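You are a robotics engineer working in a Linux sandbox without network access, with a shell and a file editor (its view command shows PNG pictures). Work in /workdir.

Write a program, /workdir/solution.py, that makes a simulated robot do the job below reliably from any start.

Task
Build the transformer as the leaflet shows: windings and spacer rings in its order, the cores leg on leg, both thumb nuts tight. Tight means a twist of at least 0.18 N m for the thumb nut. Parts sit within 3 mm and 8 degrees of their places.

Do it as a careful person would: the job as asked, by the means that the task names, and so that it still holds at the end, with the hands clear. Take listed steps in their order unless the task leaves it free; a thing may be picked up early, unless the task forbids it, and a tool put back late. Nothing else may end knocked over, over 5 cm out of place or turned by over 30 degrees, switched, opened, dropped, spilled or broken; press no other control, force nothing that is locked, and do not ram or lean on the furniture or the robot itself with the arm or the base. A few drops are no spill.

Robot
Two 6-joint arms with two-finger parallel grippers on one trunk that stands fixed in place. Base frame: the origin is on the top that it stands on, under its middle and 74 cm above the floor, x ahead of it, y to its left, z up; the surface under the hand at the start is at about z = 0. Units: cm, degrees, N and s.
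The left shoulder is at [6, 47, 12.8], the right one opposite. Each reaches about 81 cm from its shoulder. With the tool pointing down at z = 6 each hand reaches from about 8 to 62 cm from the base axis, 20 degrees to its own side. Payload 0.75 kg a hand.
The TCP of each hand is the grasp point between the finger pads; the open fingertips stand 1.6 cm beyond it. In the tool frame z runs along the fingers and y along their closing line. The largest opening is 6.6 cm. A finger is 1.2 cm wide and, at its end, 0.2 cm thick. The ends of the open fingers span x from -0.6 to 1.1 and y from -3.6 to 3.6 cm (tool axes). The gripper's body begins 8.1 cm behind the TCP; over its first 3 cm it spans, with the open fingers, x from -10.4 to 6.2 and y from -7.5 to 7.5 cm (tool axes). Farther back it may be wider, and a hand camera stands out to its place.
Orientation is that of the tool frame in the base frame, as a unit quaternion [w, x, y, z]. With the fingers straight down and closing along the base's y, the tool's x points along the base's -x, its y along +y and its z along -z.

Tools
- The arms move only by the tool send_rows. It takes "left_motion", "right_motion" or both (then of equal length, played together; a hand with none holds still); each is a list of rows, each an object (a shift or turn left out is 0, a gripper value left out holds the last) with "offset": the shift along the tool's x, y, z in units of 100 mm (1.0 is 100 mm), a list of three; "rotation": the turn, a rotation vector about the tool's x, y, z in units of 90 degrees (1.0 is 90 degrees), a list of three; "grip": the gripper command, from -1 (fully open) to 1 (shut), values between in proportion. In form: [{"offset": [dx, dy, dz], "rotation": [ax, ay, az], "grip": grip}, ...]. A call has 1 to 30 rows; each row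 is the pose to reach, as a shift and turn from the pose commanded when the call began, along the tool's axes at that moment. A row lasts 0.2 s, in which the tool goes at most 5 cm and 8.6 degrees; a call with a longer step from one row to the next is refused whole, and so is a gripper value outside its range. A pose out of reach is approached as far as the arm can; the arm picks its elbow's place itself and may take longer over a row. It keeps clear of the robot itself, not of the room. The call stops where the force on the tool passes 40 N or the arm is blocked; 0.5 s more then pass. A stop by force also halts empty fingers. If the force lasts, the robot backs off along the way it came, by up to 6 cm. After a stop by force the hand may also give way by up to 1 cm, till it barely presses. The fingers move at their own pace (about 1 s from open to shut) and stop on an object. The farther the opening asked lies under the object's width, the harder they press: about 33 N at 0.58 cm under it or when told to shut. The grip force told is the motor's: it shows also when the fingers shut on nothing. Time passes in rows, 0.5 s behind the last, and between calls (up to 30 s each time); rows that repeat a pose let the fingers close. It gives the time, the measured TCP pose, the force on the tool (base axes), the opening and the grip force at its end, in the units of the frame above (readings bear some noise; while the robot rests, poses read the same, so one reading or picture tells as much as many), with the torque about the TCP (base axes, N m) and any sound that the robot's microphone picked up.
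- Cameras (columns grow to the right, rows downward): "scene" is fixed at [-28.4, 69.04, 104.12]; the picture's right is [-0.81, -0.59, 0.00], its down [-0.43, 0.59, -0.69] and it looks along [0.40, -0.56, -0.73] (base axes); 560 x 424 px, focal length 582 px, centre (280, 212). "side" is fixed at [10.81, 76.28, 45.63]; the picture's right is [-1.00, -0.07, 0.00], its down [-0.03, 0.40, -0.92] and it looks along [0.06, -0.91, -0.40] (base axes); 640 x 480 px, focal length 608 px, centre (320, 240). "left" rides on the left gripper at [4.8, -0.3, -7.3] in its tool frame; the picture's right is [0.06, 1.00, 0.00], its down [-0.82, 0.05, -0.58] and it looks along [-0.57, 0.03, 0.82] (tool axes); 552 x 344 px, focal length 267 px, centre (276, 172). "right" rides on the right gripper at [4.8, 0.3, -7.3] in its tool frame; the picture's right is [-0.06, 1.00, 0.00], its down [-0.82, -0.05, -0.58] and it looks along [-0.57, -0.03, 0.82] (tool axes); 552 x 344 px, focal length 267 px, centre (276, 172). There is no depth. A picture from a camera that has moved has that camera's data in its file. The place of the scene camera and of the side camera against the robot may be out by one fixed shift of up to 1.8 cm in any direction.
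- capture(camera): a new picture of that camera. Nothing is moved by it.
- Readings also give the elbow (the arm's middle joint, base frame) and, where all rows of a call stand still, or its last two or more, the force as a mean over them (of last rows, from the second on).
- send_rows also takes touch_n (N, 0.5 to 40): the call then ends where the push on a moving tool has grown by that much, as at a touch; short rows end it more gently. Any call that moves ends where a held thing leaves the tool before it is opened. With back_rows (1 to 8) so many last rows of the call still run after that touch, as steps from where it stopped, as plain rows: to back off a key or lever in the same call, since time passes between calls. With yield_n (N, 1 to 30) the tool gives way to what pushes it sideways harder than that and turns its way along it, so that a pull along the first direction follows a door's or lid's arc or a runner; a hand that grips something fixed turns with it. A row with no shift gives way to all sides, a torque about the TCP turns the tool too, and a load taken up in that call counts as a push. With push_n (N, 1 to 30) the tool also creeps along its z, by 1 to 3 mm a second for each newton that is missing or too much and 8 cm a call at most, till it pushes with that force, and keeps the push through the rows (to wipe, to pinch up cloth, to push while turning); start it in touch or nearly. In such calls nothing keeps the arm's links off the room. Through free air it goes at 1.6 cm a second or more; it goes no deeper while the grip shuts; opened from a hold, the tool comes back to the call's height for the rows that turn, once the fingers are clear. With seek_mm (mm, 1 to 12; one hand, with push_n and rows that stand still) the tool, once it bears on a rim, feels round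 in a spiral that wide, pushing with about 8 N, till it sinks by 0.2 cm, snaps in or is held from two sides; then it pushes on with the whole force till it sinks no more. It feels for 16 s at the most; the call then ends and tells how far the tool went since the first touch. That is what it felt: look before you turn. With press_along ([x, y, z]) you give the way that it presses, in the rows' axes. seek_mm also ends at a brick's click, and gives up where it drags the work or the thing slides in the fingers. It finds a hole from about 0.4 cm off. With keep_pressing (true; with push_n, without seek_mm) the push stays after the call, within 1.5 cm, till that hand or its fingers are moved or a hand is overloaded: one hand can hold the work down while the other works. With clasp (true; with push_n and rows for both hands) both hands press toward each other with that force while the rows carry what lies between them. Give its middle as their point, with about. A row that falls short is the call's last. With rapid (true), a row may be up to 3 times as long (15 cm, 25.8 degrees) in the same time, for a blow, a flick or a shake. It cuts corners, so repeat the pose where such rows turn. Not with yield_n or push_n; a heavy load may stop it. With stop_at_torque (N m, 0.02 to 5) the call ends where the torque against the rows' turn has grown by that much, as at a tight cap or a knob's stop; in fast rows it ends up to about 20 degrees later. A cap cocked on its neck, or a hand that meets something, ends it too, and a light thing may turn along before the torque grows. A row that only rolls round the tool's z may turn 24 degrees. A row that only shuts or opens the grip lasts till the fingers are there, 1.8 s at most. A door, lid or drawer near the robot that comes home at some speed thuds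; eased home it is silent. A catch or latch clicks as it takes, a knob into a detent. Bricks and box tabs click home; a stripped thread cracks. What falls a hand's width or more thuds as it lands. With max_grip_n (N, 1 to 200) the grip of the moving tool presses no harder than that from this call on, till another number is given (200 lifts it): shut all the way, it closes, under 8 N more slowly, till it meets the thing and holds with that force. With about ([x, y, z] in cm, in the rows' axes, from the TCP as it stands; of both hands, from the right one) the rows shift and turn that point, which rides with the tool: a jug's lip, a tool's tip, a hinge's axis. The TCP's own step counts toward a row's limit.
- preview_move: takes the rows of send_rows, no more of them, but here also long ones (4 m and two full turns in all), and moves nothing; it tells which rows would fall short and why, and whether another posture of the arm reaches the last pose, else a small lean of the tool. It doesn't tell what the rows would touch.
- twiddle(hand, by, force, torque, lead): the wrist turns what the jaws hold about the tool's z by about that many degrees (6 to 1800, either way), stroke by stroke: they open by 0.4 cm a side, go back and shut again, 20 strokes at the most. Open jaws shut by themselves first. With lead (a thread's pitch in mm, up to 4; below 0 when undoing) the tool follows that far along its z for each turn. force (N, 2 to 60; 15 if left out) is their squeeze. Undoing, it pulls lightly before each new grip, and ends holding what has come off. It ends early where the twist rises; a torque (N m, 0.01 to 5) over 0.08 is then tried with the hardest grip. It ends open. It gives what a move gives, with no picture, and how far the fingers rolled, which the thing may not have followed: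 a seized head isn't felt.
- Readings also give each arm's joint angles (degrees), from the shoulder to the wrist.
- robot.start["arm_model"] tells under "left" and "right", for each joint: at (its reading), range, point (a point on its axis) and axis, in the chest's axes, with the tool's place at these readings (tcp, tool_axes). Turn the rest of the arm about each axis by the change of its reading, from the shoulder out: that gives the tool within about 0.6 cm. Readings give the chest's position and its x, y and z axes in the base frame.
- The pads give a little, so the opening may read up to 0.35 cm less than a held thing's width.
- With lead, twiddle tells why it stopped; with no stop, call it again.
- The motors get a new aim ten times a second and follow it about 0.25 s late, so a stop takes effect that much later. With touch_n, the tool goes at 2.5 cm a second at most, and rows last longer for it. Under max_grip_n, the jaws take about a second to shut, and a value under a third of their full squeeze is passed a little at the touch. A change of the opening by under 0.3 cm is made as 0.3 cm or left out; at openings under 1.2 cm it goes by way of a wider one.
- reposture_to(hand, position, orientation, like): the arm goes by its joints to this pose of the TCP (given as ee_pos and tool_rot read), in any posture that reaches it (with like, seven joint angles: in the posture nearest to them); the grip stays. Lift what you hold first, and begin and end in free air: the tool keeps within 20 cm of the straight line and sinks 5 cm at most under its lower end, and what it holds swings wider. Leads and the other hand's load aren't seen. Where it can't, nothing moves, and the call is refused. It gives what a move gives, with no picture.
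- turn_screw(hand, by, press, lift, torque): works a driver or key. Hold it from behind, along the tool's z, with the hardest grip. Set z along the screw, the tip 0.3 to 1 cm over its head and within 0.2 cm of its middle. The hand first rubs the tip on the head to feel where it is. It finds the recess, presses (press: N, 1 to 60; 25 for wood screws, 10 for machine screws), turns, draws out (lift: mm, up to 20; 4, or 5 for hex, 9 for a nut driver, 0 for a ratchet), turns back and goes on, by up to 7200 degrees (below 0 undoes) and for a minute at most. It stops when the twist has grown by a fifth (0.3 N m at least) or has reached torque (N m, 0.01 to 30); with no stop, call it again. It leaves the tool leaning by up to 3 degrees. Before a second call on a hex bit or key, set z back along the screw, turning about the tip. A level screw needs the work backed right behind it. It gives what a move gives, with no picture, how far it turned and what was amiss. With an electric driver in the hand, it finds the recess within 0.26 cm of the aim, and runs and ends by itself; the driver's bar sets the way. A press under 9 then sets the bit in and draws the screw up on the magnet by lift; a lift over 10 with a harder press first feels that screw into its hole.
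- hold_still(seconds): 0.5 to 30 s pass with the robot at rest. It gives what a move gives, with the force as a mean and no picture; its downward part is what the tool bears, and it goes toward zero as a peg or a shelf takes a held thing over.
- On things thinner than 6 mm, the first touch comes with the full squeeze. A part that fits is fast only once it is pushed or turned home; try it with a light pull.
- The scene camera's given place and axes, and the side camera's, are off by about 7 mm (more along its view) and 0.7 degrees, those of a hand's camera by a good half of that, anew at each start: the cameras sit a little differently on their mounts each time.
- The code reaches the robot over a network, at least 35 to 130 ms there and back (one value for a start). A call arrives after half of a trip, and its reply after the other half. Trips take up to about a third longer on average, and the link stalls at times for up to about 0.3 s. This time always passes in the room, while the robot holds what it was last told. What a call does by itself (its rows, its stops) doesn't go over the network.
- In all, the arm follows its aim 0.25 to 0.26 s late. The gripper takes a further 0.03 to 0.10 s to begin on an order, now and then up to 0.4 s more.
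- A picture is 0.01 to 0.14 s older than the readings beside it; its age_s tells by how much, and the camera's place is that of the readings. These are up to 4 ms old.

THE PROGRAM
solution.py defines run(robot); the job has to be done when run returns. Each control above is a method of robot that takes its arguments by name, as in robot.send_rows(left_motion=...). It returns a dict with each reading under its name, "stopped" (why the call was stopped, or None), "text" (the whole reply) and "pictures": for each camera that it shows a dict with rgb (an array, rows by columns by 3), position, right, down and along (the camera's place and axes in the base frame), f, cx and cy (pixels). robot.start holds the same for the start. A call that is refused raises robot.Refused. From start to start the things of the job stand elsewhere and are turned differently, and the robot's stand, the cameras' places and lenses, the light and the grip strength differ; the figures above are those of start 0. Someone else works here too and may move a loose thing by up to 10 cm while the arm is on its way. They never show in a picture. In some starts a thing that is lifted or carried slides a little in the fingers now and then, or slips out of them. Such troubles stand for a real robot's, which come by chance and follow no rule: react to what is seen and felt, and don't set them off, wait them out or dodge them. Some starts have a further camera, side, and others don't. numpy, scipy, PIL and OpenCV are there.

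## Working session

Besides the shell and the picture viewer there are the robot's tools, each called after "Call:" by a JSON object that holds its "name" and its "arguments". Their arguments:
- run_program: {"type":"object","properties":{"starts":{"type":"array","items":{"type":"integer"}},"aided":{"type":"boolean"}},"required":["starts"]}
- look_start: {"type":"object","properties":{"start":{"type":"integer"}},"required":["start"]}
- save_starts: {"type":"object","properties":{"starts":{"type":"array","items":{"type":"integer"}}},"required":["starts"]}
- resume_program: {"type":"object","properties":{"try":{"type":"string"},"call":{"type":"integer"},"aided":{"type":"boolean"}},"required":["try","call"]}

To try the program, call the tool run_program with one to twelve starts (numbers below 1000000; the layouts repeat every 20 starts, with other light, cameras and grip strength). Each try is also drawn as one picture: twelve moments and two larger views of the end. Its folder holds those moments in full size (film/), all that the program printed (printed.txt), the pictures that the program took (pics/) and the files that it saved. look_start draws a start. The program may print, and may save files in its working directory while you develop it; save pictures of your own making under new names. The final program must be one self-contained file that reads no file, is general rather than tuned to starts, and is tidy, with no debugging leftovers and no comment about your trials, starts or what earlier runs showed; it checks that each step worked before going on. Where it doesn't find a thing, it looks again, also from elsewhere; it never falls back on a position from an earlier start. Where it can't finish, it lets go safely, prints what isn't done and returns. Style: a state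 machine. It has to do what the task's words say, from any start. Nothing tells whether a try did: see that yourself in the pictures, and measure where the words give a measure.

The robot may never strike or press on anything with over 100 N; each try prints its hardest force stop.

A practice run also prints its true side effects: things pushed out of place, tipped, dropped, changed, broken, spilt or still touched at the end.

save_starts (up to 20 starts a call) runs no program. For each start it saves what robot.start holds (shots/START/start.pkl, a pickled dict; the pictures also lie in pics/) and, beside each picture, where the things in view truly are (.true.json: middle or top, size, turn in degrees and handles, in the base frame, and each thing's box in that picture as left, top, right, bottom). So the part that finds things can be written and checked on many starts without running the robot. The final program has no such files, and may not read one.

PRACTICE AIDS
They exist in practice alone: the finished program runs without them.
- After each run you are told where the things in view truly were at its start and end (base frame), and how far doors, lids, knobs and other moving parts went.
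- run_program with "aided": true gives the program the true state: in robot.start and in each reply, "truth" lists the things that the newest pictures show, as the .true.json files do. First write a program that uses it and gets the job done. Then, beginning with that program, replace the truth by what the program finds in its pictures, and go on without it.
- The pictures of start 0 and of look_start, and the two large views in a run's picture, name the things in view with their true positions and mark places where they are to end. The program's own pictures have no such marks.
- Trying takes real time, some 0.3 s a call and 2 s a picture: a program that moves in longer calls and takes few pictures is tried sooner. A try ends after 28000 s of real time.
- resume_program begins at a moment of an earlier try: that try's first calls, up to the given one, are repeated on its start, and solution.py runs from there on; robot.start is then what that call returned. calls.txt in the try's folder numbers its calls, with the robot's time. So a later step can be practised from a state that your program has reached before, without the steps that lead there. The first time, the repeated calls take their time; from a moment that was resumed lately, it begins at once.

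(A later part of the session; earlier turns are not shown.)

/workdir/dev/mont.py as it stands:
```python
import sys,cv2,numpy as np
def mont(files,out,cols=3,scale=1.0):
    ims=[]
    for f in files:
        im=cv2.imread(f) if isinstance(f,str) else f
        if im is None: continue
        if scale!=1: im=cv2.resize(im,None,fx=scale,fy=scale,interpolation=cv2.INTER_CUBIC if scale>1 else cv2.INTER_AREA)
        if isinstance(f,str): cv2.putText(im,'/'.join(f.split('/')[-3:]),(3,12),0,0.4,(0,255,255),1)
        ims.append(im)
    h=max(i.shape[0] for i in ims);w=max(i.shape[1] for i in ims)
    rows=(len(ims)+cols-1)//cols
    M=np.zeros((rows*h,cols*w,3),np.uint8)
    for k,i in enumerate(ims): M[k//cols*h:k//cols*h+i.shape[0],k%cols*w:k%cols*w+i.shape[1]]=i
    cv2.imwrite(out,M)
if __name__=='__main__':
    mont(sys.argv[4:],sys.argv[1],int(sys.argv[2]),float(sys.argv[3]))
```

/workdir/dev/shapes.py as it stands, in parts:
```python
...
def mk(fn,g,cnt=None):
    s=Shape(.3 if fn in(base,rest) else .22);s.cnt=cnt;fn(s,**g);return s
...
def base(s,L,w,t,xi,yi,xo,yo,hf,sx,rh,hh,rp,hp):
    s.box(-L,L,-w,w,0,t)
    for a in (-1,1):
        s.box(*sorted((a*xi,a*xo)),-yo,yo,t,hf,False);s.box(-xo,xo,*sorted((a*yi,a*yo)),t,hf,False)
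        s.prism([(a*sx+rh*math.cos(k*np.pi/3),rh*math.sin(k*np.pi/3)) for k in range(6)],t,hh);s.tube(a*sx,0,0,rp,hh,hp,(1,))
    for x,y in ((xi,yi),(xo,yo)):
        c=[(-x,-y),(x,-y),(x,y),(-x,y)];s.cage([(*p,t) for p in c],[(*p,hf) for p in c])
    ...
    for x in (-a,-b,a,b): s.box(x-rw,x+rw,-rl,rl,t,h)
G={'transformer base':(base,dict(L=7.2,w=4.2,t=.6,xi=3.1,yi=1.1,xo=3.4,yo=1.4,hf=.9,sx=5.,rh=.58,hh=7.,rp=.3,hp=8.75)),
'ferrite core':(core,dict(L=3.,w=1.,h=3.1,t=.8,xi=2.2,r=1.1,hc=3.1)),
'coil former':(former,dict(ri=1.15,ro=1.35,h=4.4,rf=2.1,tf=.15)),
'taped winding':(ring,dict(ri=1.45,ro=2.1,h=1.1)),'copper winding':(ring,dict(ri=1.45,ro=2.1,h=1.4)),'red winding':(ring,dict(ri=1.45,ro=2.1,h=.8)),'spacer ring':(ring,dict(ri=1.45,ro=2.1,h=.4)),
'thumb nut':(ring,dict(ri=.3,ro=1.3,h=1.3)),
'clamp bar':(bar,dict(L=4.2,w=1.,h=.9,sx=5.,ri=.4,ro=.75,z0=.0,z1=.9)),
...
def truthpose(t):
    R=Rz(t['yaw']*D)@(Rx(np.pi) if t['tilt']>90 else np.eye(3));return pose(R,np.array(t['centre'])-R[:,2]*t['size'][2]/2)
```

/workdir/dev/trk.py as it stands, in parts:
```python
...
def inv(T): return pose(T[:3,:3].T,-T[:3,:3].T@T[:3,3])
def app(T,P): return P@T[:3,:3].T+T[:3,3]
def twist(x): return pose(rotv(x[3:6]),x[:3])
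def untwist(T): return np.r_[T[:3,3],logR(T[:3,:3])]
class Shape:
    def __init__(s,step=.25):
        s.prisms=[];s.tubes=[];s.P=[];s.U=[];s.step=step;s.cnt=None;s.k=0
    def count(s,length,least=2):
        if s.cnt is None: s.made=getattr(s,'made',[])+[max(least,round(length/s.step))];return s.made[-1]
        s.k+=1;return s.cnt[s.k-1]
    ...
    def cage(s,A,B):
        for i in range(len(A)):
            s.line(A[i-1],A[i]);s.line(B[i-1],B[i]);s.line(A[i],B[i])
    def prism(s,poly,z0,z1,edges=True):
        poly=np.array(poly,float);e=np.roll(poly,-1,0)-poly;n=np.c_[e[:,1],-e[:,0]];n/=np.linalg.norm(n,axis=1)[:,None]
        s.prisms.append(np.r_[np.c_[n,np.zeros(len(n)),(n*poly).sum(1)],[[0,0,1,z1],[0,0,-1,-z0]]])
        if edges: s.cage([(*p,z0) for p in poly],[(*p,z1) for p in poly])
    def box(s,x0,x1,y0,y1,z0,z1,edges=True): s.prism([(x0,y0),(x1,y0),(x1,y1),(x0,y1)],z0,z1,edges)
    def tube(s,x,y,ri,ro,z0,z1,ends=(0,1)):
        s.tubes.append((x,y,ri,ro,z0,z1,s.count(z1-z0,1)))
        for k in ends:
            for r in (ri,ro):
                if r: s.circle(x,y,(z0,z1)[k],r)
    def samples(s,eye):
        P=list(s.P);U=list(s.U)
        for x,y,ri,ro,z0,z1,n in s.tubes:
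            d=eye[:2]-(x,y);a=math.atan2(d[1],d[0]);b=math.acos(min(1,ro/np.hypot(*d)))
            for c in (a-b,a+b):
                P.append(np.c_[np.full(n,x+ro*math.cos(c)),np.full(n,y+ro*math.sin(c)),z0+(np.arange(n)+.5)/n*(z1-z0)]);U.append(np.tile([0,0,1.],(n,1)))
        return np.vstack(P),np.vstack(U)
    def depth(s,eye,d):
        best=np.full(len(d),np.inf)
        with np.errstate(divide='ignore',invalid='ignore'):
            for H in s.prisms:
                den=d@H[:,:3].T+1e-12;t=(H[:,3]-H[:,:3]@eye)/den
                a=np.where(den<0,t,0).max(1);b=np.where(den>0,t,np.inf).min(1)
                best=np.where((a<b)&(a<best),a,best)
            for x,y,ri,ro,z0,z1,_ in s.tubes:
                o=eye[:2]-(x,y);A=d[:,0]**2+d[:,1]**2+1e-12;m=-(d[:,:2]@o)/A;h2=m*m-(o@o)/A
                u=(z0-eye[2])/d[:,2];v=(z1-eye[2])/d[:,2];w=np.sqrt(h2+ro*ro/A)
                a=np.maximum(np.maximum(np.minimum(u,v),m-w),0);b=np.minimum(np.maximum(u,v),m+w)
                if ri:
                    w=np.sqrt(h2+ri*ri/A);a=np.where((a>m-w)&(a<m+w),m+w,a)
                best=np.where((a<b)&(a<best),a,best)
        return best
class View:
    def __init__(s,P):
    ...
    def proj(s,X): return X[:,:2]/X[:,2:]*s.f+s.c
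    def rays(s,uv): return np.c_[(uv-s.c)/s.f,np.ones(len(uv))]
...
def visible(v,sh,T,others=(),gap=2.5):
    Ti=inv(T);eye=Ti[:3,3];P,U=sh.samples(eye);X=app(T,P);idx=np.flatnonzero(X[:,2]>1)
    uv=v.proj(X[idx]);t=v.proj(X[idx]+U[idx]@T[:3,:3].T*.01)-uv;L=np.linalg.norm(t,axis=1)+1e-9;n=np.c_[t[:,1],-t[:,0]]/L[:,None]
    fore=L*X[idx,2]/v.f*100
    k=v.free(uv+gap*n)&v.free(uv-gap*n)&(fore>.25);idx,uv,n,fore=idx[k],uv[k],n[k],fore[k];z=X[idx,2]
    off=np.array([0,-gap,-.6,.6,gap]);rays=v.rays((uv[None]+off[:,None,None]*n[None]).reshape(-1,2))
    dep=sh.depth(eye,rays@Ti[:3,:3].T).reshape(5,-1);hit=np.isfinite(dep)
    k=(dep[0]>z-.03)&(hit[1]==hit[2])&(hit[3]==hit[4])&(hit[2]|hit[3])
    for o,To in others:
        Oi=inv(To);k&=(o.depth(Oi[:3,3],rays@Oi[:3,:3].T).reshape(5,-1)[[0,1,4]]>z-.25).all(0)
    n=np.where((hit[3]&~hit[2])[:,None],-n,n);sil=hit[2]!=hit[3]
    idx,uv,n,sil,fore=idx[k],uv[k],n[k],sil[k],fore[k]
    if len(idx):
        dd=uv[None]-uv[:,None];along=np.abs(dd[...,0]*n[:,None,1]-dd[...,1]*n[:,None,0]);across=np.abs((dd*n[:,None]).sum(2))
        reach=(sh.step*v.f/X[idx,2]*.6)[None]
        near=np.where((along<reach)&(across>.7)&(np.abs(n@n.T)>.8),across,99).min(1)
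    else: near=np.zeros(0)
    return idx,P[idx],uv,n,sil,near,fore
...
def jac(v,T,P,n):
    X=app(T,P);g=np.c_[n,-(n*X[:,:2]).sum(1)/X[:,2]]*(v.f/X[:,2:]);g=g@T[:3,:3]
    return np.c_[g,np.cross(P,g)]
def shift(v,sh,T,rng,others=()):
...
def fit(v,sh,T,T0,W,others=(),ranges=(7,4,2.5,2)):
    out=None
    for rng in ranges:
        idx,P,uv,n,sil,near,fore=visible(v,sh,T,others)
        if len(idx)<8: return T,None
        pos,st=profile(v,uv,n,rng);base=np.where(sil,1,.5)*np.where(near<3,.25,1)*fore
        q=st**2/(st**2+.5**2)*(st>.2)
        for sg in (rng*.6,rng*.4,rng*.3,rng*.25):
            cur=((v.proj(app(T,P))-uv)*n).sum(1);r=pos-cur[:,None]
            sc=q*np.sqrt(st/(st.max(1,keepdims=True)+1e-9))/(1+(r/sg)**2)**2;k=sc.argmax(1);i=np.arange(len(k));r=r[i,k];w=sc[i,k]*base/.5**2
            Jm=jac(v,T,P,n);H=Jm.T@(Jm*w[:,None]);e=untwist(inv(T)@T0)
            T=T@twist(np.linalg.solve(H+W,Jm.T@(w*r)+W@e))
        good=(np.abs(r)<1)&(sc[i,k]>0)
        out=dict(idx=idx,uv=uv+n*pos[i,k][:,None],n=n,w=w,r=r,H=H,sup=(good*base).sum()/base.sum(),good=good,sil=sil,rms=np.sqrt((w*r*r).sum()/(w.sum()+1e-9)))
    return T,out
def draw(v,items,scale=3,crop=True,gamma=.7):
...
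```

View /workdir/dev/a.png

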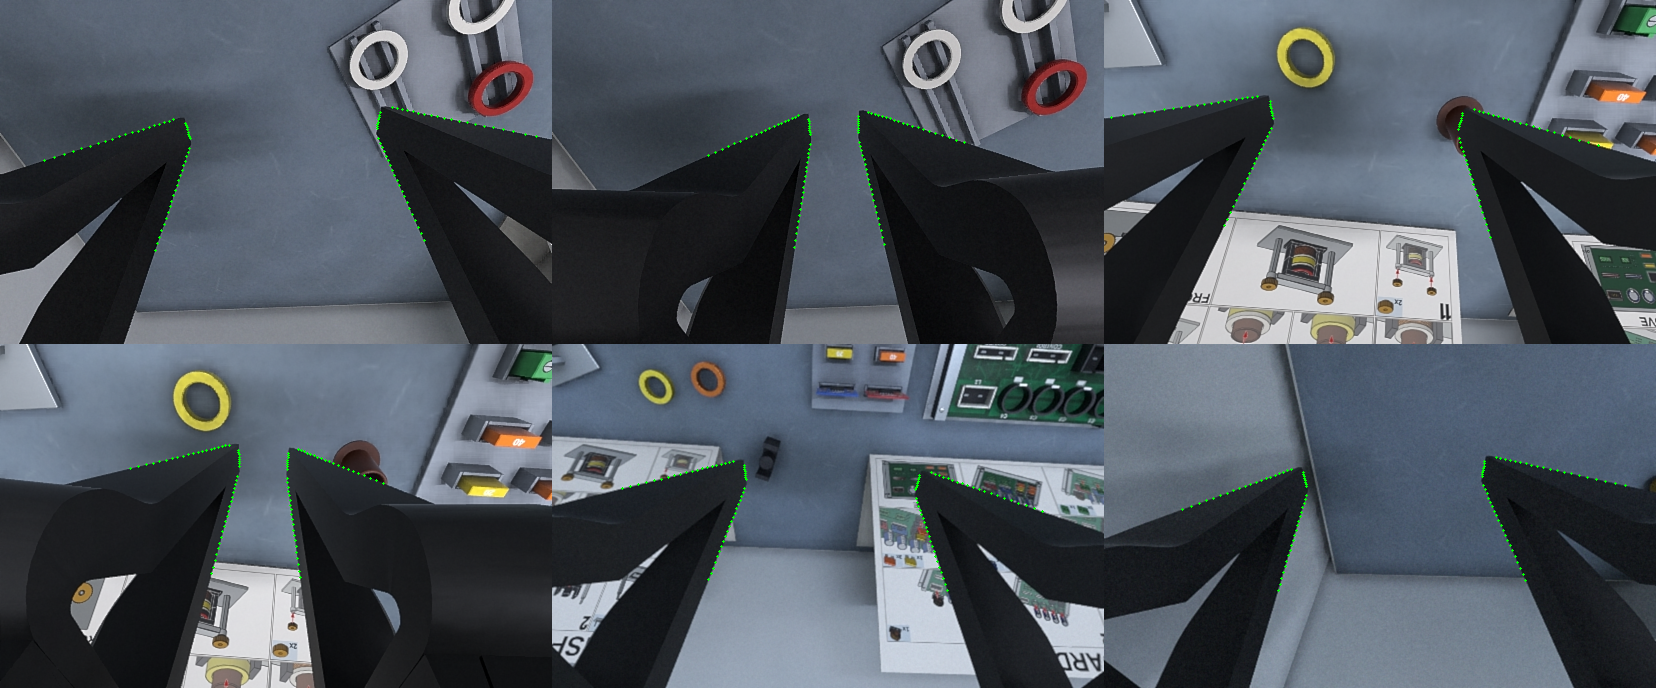

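```bash
cd /workdir/dev
cat > data.py <<'E'
import pickle
from shapes import *
from mont import mont
np.set_printoptions(precision=3,suppress=True,linewidth=200)
FX,MX,M=pickle.load(open('/workdir/dev/fing.pkl','rb'))
def fingermask(v,Tm,w):
    x=FX;T=inv(Tm)
    for g in (1,-1):
        P=np.array([[x[0],x[1],x[7]],[x[0],x[1]+x[8],x[7]],[x[3],x[4],-2],[x[2],x[1],x[7]],[x[5],x[6],-2]]);P[:,1]=g*(P[:,1]+w/2)
        A,A2,C,B,E=v.proj(app(T,P));C=A2+(C-A2)*45/(C[1]-A2[1]);E=B+(E-B)*300/(E[1]-B[1])
        cv2.fillPoly(v.mask,[np.rint([A,A2,C,(C[0]+g*600,C[1]),(E[0]+g*900,E[1]),E,B]).astype(np.int32)],1)
    v.mask=cv2.dilate(v.mask,np.ones((3,3),np.uint8))
def load(run,r):
    L=pickle.load(open(f'/workdir/runs/{run}_start{r}/log.pkl','rb'));T={}
    for t in L[0]['o']['truth']: T.setdefault(t['name']+('2' if t['tilt']>90 else ''),[]).append(t)
    out=[]
    for e in L:
        if e['kind']=='cap':
            s=e['side'];v=View(e['o']['pictures'][s]);v.tool=v.T@inv(M[s]);v.mount=M[s]@twist(MX[(r,s)]);v.T=v.tool@v.mount
            v.tag=e['tag'];v.side=s;v.r=r;v.o=e['last'];v.truth=T;v.cp=e['cp'];v.cR=e['cR'];fingermask(v,v.mount,e['last'][s+'_width']);out.append(v)
    return out
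E
cat > geo.py <<'E'
import sys
from data import *
name=sys.argv[1];fixed=sys.argv[2].split(',');fn,g=G[name];g=dict(g)
V=[v for r in (2,9,10) for v in load('007',r) if v.tag.rstrip('2')==name and not (r==10 and name=='coil former')]
sh=mk(fn,g);W=np.diag([1,1,1,(1/.1)**2,(1/.1)**2,(1/.1)**2]);sym=fn in(ring,former)
for v in V:
    v.T0=inv(v.T)@truthpose(v.truth[v.tag][-1]);best=None
    for sc in (.92,1,1.08):
      for yw in ((0,) if sym else (-3,0,3)):
        T=v.T0@twist([0,0,0,0,0,yw*D]);T[:3,3]*=sc;T=shift(v,sh,T,45);T,o=fit(v,sh,T,v.T0,W,ranges=(10,7,4,3,2))
        if o and (best is None or o['sup']>best[1]['sup']): best=T,o
    v.X,v.fit=best
print(np.array([v.fit['sup'] for v in V]))
V=[v for v in V if v.fit['sup']>.4];keys=[k for k in g if k not in fixed];cnt=sh.made;g0=dict(g)
for rng in (5,4,3,3,2,2,2,2):
    sh=mk(fn,g,cnt);S=[mk(fn,{**g,k:g[k]+1e-4},cnt) for k in keys];H=np.eye(len(keys))*100;b=np.zeros(len(keys))
    for v in V:
        v.X,o=fit(v,sh,v.X,v.T0,W,ranges=(rng,));v.fit=o;eye=inv(v.X)[:3,3];P=sh.samples(eye)[0][o['idx']];u=v.proj(app(v.X,P))
        r=((o['uv']-u)*o['n']).sum(1);A=np.array([((v.proj(app(v.X,s.samples(eye)[0][o['idx']]))-u)*o['n']).sum(1)/1e-4 for s in S]).T
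        B=jac(v,v.X,P,o['n']);w=o['w'][:,None];K=np.linalg.inv(B.T@(B*w)+W);AB=A.T@(B*w)
        H+=A.T@(A*w)-AB@K@AB.T;b+=A.T@(w[:,0]*r)-AB@K@(B.T@(w[:,0]*r)+W@untwist(inv(v.X)@v.T0))
    d=np.linalg.solve(H,b)
    for k,x in zip(keys,d): g[k]+=x*1.3
print(name,{k:round(float(x),3) for k,x in g.items()},np.sqrt(np.diag(np.linalg.inv(H))),'sup',np.mean([v.fit['sup'] for v in V]).round(2),'rms',np.mean([v.fit['rms'] for v in V]).round(2))
sh=mk(fn,g);n=int(sys.argv[3]) if len(sys.argv)>3 else 4
mont([draw(v,[(sh,v.X)],3) for v in V[::max(1,len(V)//n)][:n]],f'g_{name.split()[-1]}_{name[0]}.png',4)
E
time python3 geo.py 'transformer base' L 8
```

```text
[0.903 0.861 0.907 0.885 0.931 0.927 0.854 0.85  0.884 0.944 0.868 0.866 0.778 0.918 0.907 0.896 0.856 0.821 0.932 0.88  0.932 0.899 0.884 0.948 0.912 0.841 0.843 0.864 0.796 0.8   0.858 0.833 0.798
 0.755 0.842 0.892 0.839 0.836 0.798 0.89  0.847 0.865 0.894 0.859 0.846 0.877 0.846 0.866 0.895 0.802 0.909]
transformer base {'L': 7.2, 'w': 4.165, 't': 0.401, 'xi': 3.065, 'yi': 1.148, 'xo': 3.456, 'yo': 1.551, 'hf': 0.469, 'sx': 5.044, 'rh': 0.584, 'hh': 6.659, 'rp': 0.297, 'hp': 8.199} [0.001 0.009 0.003 0.002 0.003 0.002 0.009 0.002 0.001 0.011 0.002 0.01 ] sup 0.92 rms 0.2
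real	1m7.678s
user	2m10.824s
sys	0m0.341s
```

View /workdir/dev/g_base_t.png

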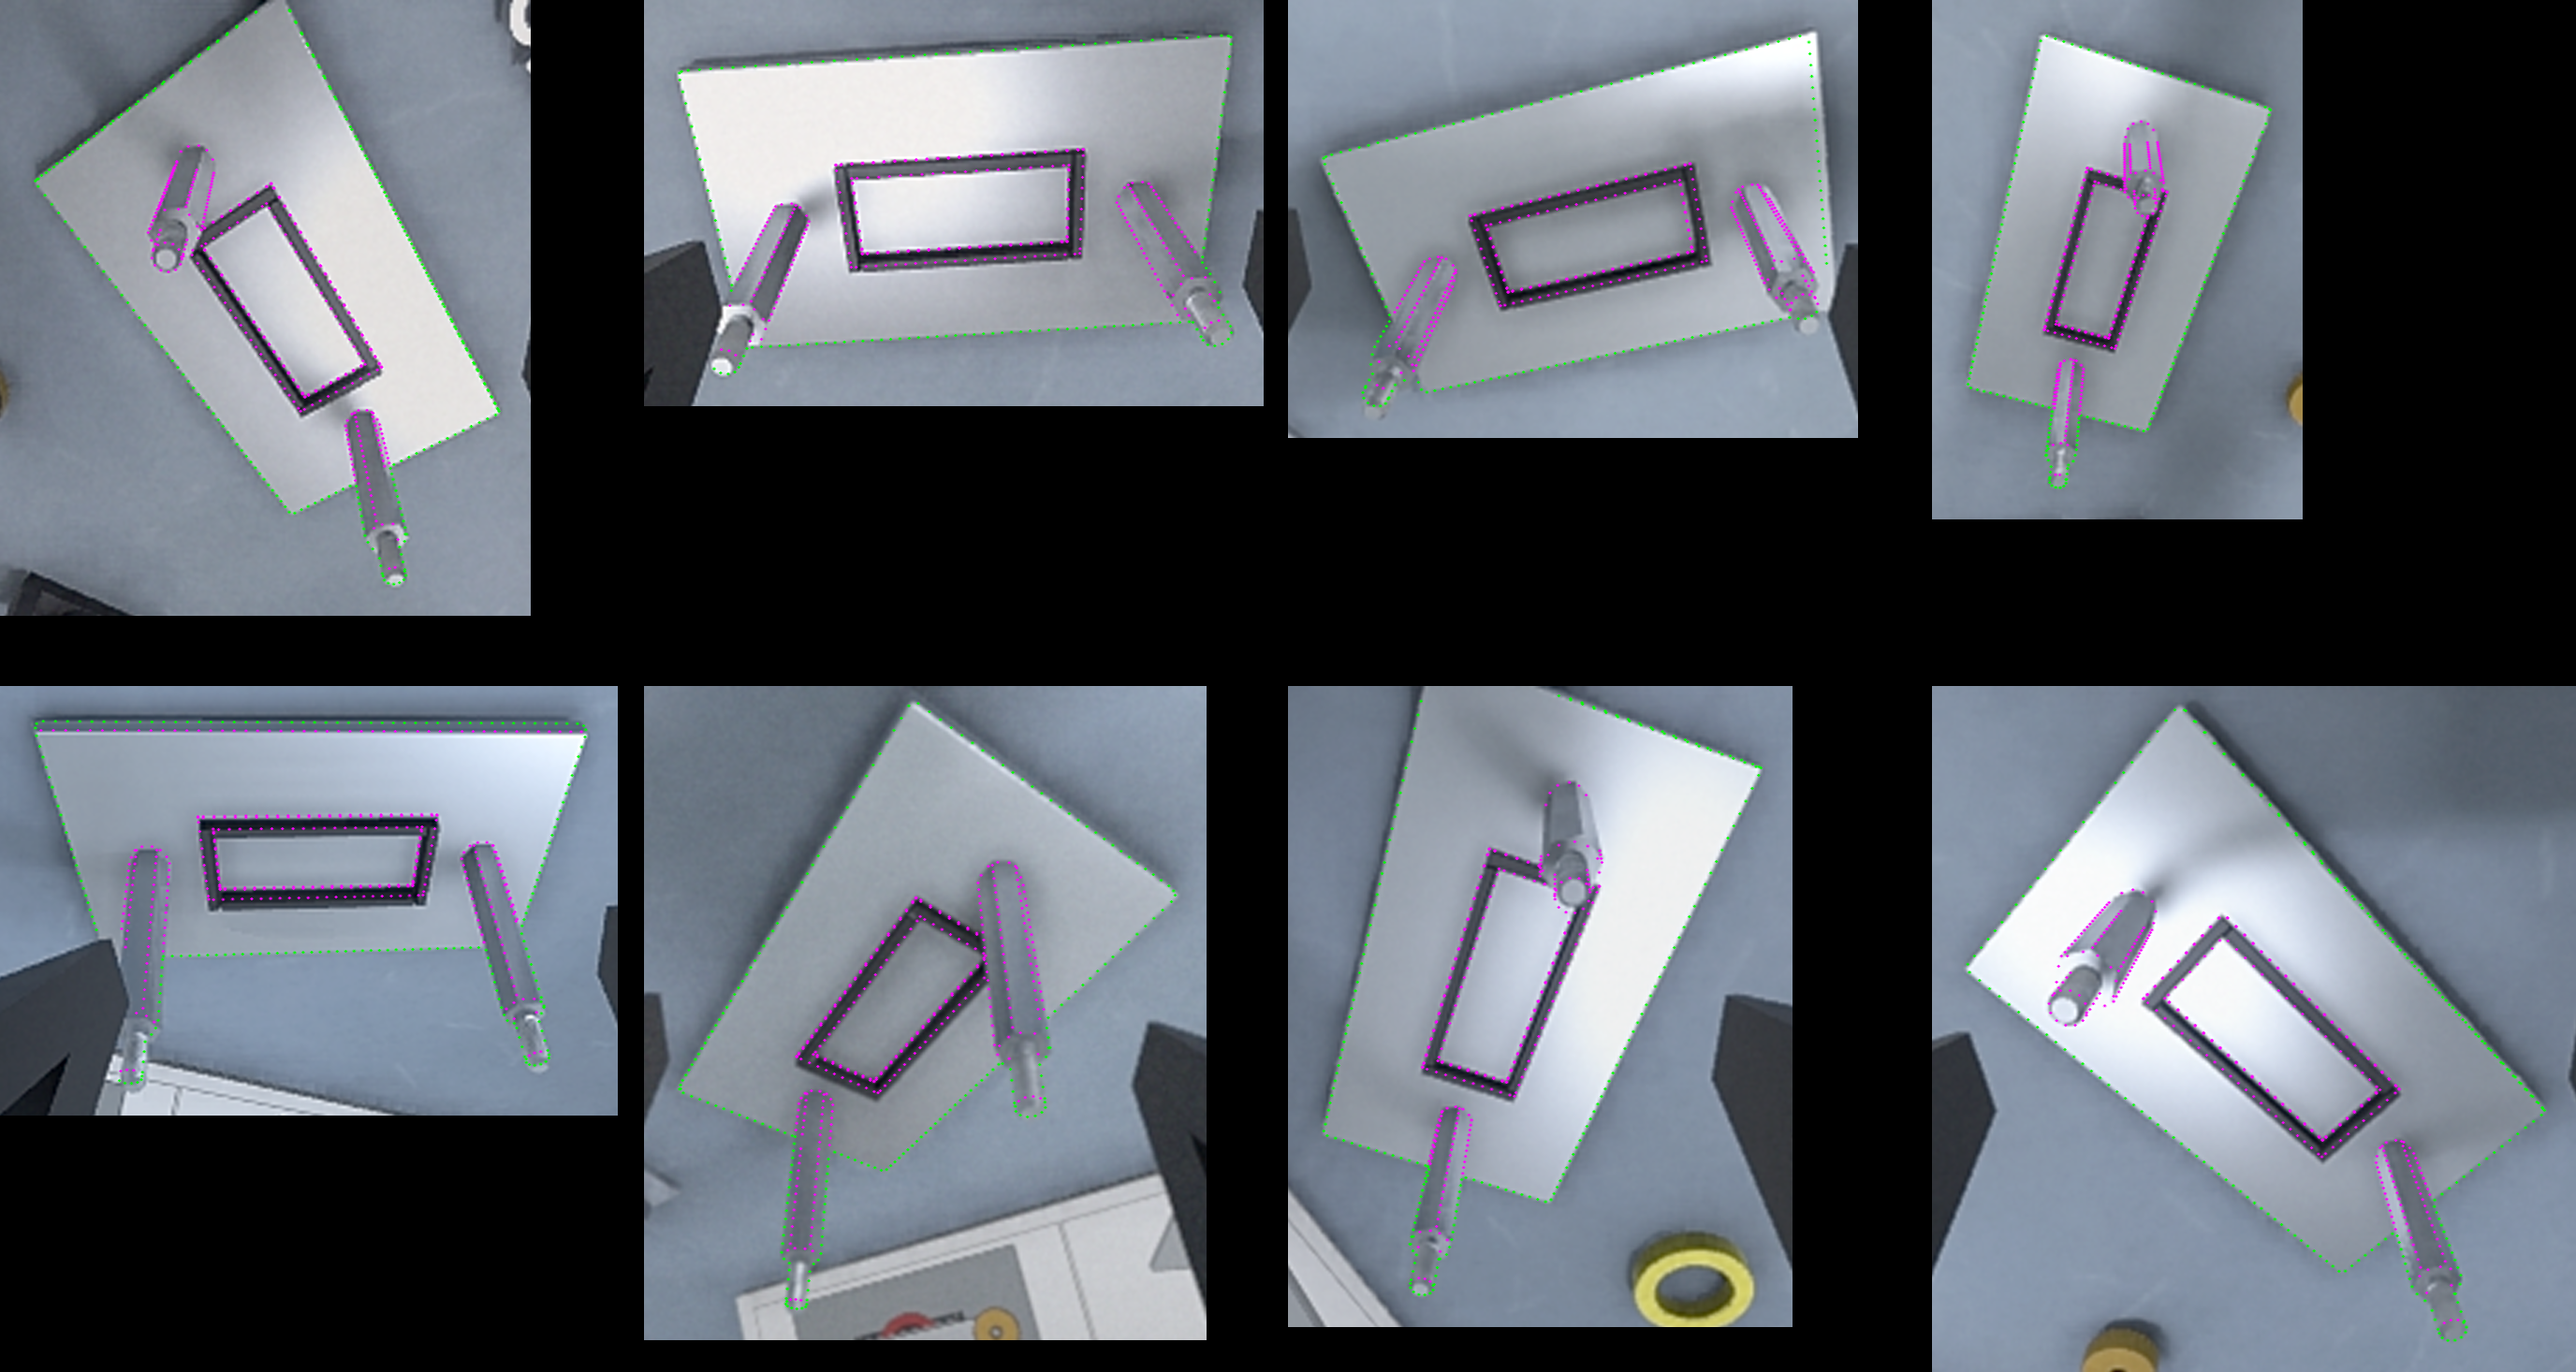

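```bash
cd /workdir/dev; python3 - <<'E'
s=open('trk.py').read()
s=s.replace("s.step=step;s.cnt=None;s.k=0","s.step=step;s.cnt=None;s.k=0;s.mat=1;s.pm=[];s.tm=[]")
s=s.replace("        if edges: s.cage(","        s.pm.append(s.mat)\n        if edges: s.cage(")
s=s.replace("s.tubes.append((x,y,ri,ro,z0,z1,s.count(z1-z0,1)))","s.tubes.append((x,y,ri,ro,z0,z1,s.count(z1-z0,1)));s.tm.append(s.mat)")
s=s.replace("best=np.full(len(d),np.inf)","best=np.full(len(d),np.inf);mat=np.zeros(len(d),int)")
s=s.replace("for H in s.prisms:","for H,mt in zip(s.prisms,s.pm):").replace("for x,y,ri,ro,z0,z1,_ in s.tubes:","for (x,y,ri,ro,z0,z1,_),mt in zip(s.tubes,s.tm):")
s=s.replace("best=np.where((a<b)&(a<best),a,best)","k=(a<b)&(a<best);best[k]=a[k];mat[k]=mt").replace("        return best\n","        return best,mat\n")
s=s.replace("den=d@H[:,:3].T+1e-12;t=(H[:,3]-H[:,:3]@eye)/den","den=H[:,:3]@d.T+1e-12;t=(H[:,3]-H[:,:3]@eye)[:,None]/den").replace("a=np.where(den<0,t,0).max(1);b=np.where(den>0,t,np.inf).min(1)","a=np.where(den<0,t,0).max(0);b=np.where(den>0,t,np.inf).min(0)")
s=s.replace("dep=sh.depth(eye,rays@Ti[:3,:3].T).reshape(5,-1);hit=np.isfinite(dep)","dep,hit=[a.reshape(5,-1) for a in sh.depth(eye,rays@Ti[:3,:3].T)]")
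s=s.replace("k=(dep[0]>z-.03)&(hit[1]==hit[2])&(hit[3]==hit[4])&(hit[2]|hit[3])","k=(dep[0]>z-.03)&(hit[1]==hit[2])&(hit[3]==hit[4])&(hit[2]+hit[3]>0)")
s=s.replace("rays@Oi[:3,:3].T).reshape(5,-1)[[0,1,4]]","rays@Oi[:3,:3].T)[0].reshape(5,-1)[[0,1,4]]")
s=s.replace("n=np.where((hit[3]&~hit[2])[:,None],-n,n)","n=np.where((dep[3]<dep[2])[:,None],-n,n)")
s=s.replace("off=np.array([0,-gap,-.6,.6,gap])","off=np.array([0,-gap,-.15,.15,gap])")
s=s.replace("base=np.where(sil,1,.5)*np.where(near<3,.25,1)*fore","base=np.where(sil,np.where(near<3,.7,1),np.where(near<3,.05,.4))*fore")
open('trk.py','w').write(s)
s=open('shapes.py').read()
s=s.replace("        s.box(*sorted((a*xi,a*xo))","        s.mat=2;s.box(*sorted((a*xi,a*xo))").replace("        s.prism([(a*sx","        s.mat=3;s.prism([(a*sx").replace("s.tube(a*sx,0,0,rp,hh,hp,(1,))","s.tube(a*sx,0,0,rp,hh,hp-.1,());s.tube(a*sx,0,0,rp-.09,hp-.1,hp,(1,))")
s=s.replace("t=.6,xi=3.1,yi=1.1,xo=3.4,yo=1.4,hf=.9,sx=5.,rh=.58,hh=7.,rp=.3,hp=8.75","t=.6,xi=3.1,yi=1.2,xo=3.4,yo=1.5,hf=.95,sx=5.,rh=.58,hh=6.9,rp=.3,hp=8.75")
open('shapes.py','w').write(s)
s=open('geo.py').read()
s=s.replace("for sc in (.92,1,1.08)","for sc in (.95,1.05)").replace("(-3,0,3)","(-2,2)").replace("for rng in (5,4,3,3,2,2,2,2):","for rng in (5,5,4,4,3,3,2,2,2,2):").replace("print(np.array([v.fit['sup'] for v in V]))","print(len(V),min(v.fit['sup'] for v in V))")
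s+="pickle.dump([(v.r,v.side,v.tag,v.tool,v.mount,v.X,v.fit['H'],v.fit['sup'],{k:x for k,x in v.o.items() if k.startswith(v.side)},v.truth[v.tag][-1]) for v in V],open(f'fit_{name.replace(\" \",\"_\")}.pkl','wb'))\n"
open('geo.py','w').write(s)
E
export OMP_NUM_THREADS=1 OPENBLAS_NUM_THREADS=1; (python3 geo.py 'transformer base' L 3 & for n in 'ferrite core:L' 'coil former:h' 'taped winding:ro' 'red winding:ro' 'spacer ring:ro' 'thumb nut:ro'  'clamp bar:sx' ; do python3 geo.py "${n%:*}" ${n#*:}; done; wait); python3 - <<'E'
import cv2,numpy as np
I=[cv2.imread(f'g_{n}.png') for n in ('core_f','former_c','winding_t','ring_s','bar_c')]
I=[cv2.resize(i,None,fx=1300/i.shape[1],fy=1300/i.shape[1],interpolation=cv2.INTER_AREA) for i in I]
cv2.imwrite('a.png',np.vstack(I))
E
```

```text
35 0.6205445413496623
ferrite core {'L': 3.0, 'w': 1.097, 'h': 3.066, 't': 0.805, 'xi': 2.272, 'r': 1.078, 'hc': 2.95} [0.001 0.006 0.006 0.002 0.002 0.007] sup 0.95 rms 0.15
12 0.9093188958080384
coil former {'ri': 1.122, 'ro': 1.363, 'h': 4.4, 'rf': 2.104, 'tf': 0.169} [0.005 0.005 0.007 0.014] sup 0.97 rms 0.17
18 0.8290733184904234
taped winding {'ri': 1.407, 'ro': 2.1, 'h': 1.002} [0.002 0.005] sup 0.96 rms 0.17
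18 0.6864417899869012
red winding {'ri': 1.414, 'ro': 2.1, 'h': 0.665} [0.002 0.005] sup 0.93 rms 0.18
18 0.8506088014321527
spacer ring {'ri': 1.421, 'ro': 2.1, 'h': 0.344} [0.002 0.005] sup 0.91 rms 0.16
8 0.7551684438286408
thumb nut {'ri': 0.339, 'ro': 1.3, 'h': 1.158} [0.004 0.016] sup 0.86 rms 0.2
12 0.41438090935973215
clamp bar {'L': 4.272, 'w': 0.976, 'h': 0.917, 'sx': 5.0, 'ri': 0.419, 'ro': 0.763, 'z0': 0.006, 'z1': 0.926} [0.005 0.002 0.011 0.004 0.003 0.011 0.011] sup 0.86 rms 0.19
51 0.7777630045309107
transformer base {'L': 7.2, 'w': 4.18, 't': 0.036, 'xi': 3.09, 'yi': 1.188, 'xo': 3.442, 'yo': 1.529, 'hf': 0.541, 'sx': 5.026, 'rh': 0.579, 'hh': 6.342, 'rp': 0.291, 'hp': 8.045} [0.001 0.006 0.002 0.001 0.002 0.001 0.006 0.002 0.001 0.007 0.002 0.007] sup 0.98 rms 0.16
```

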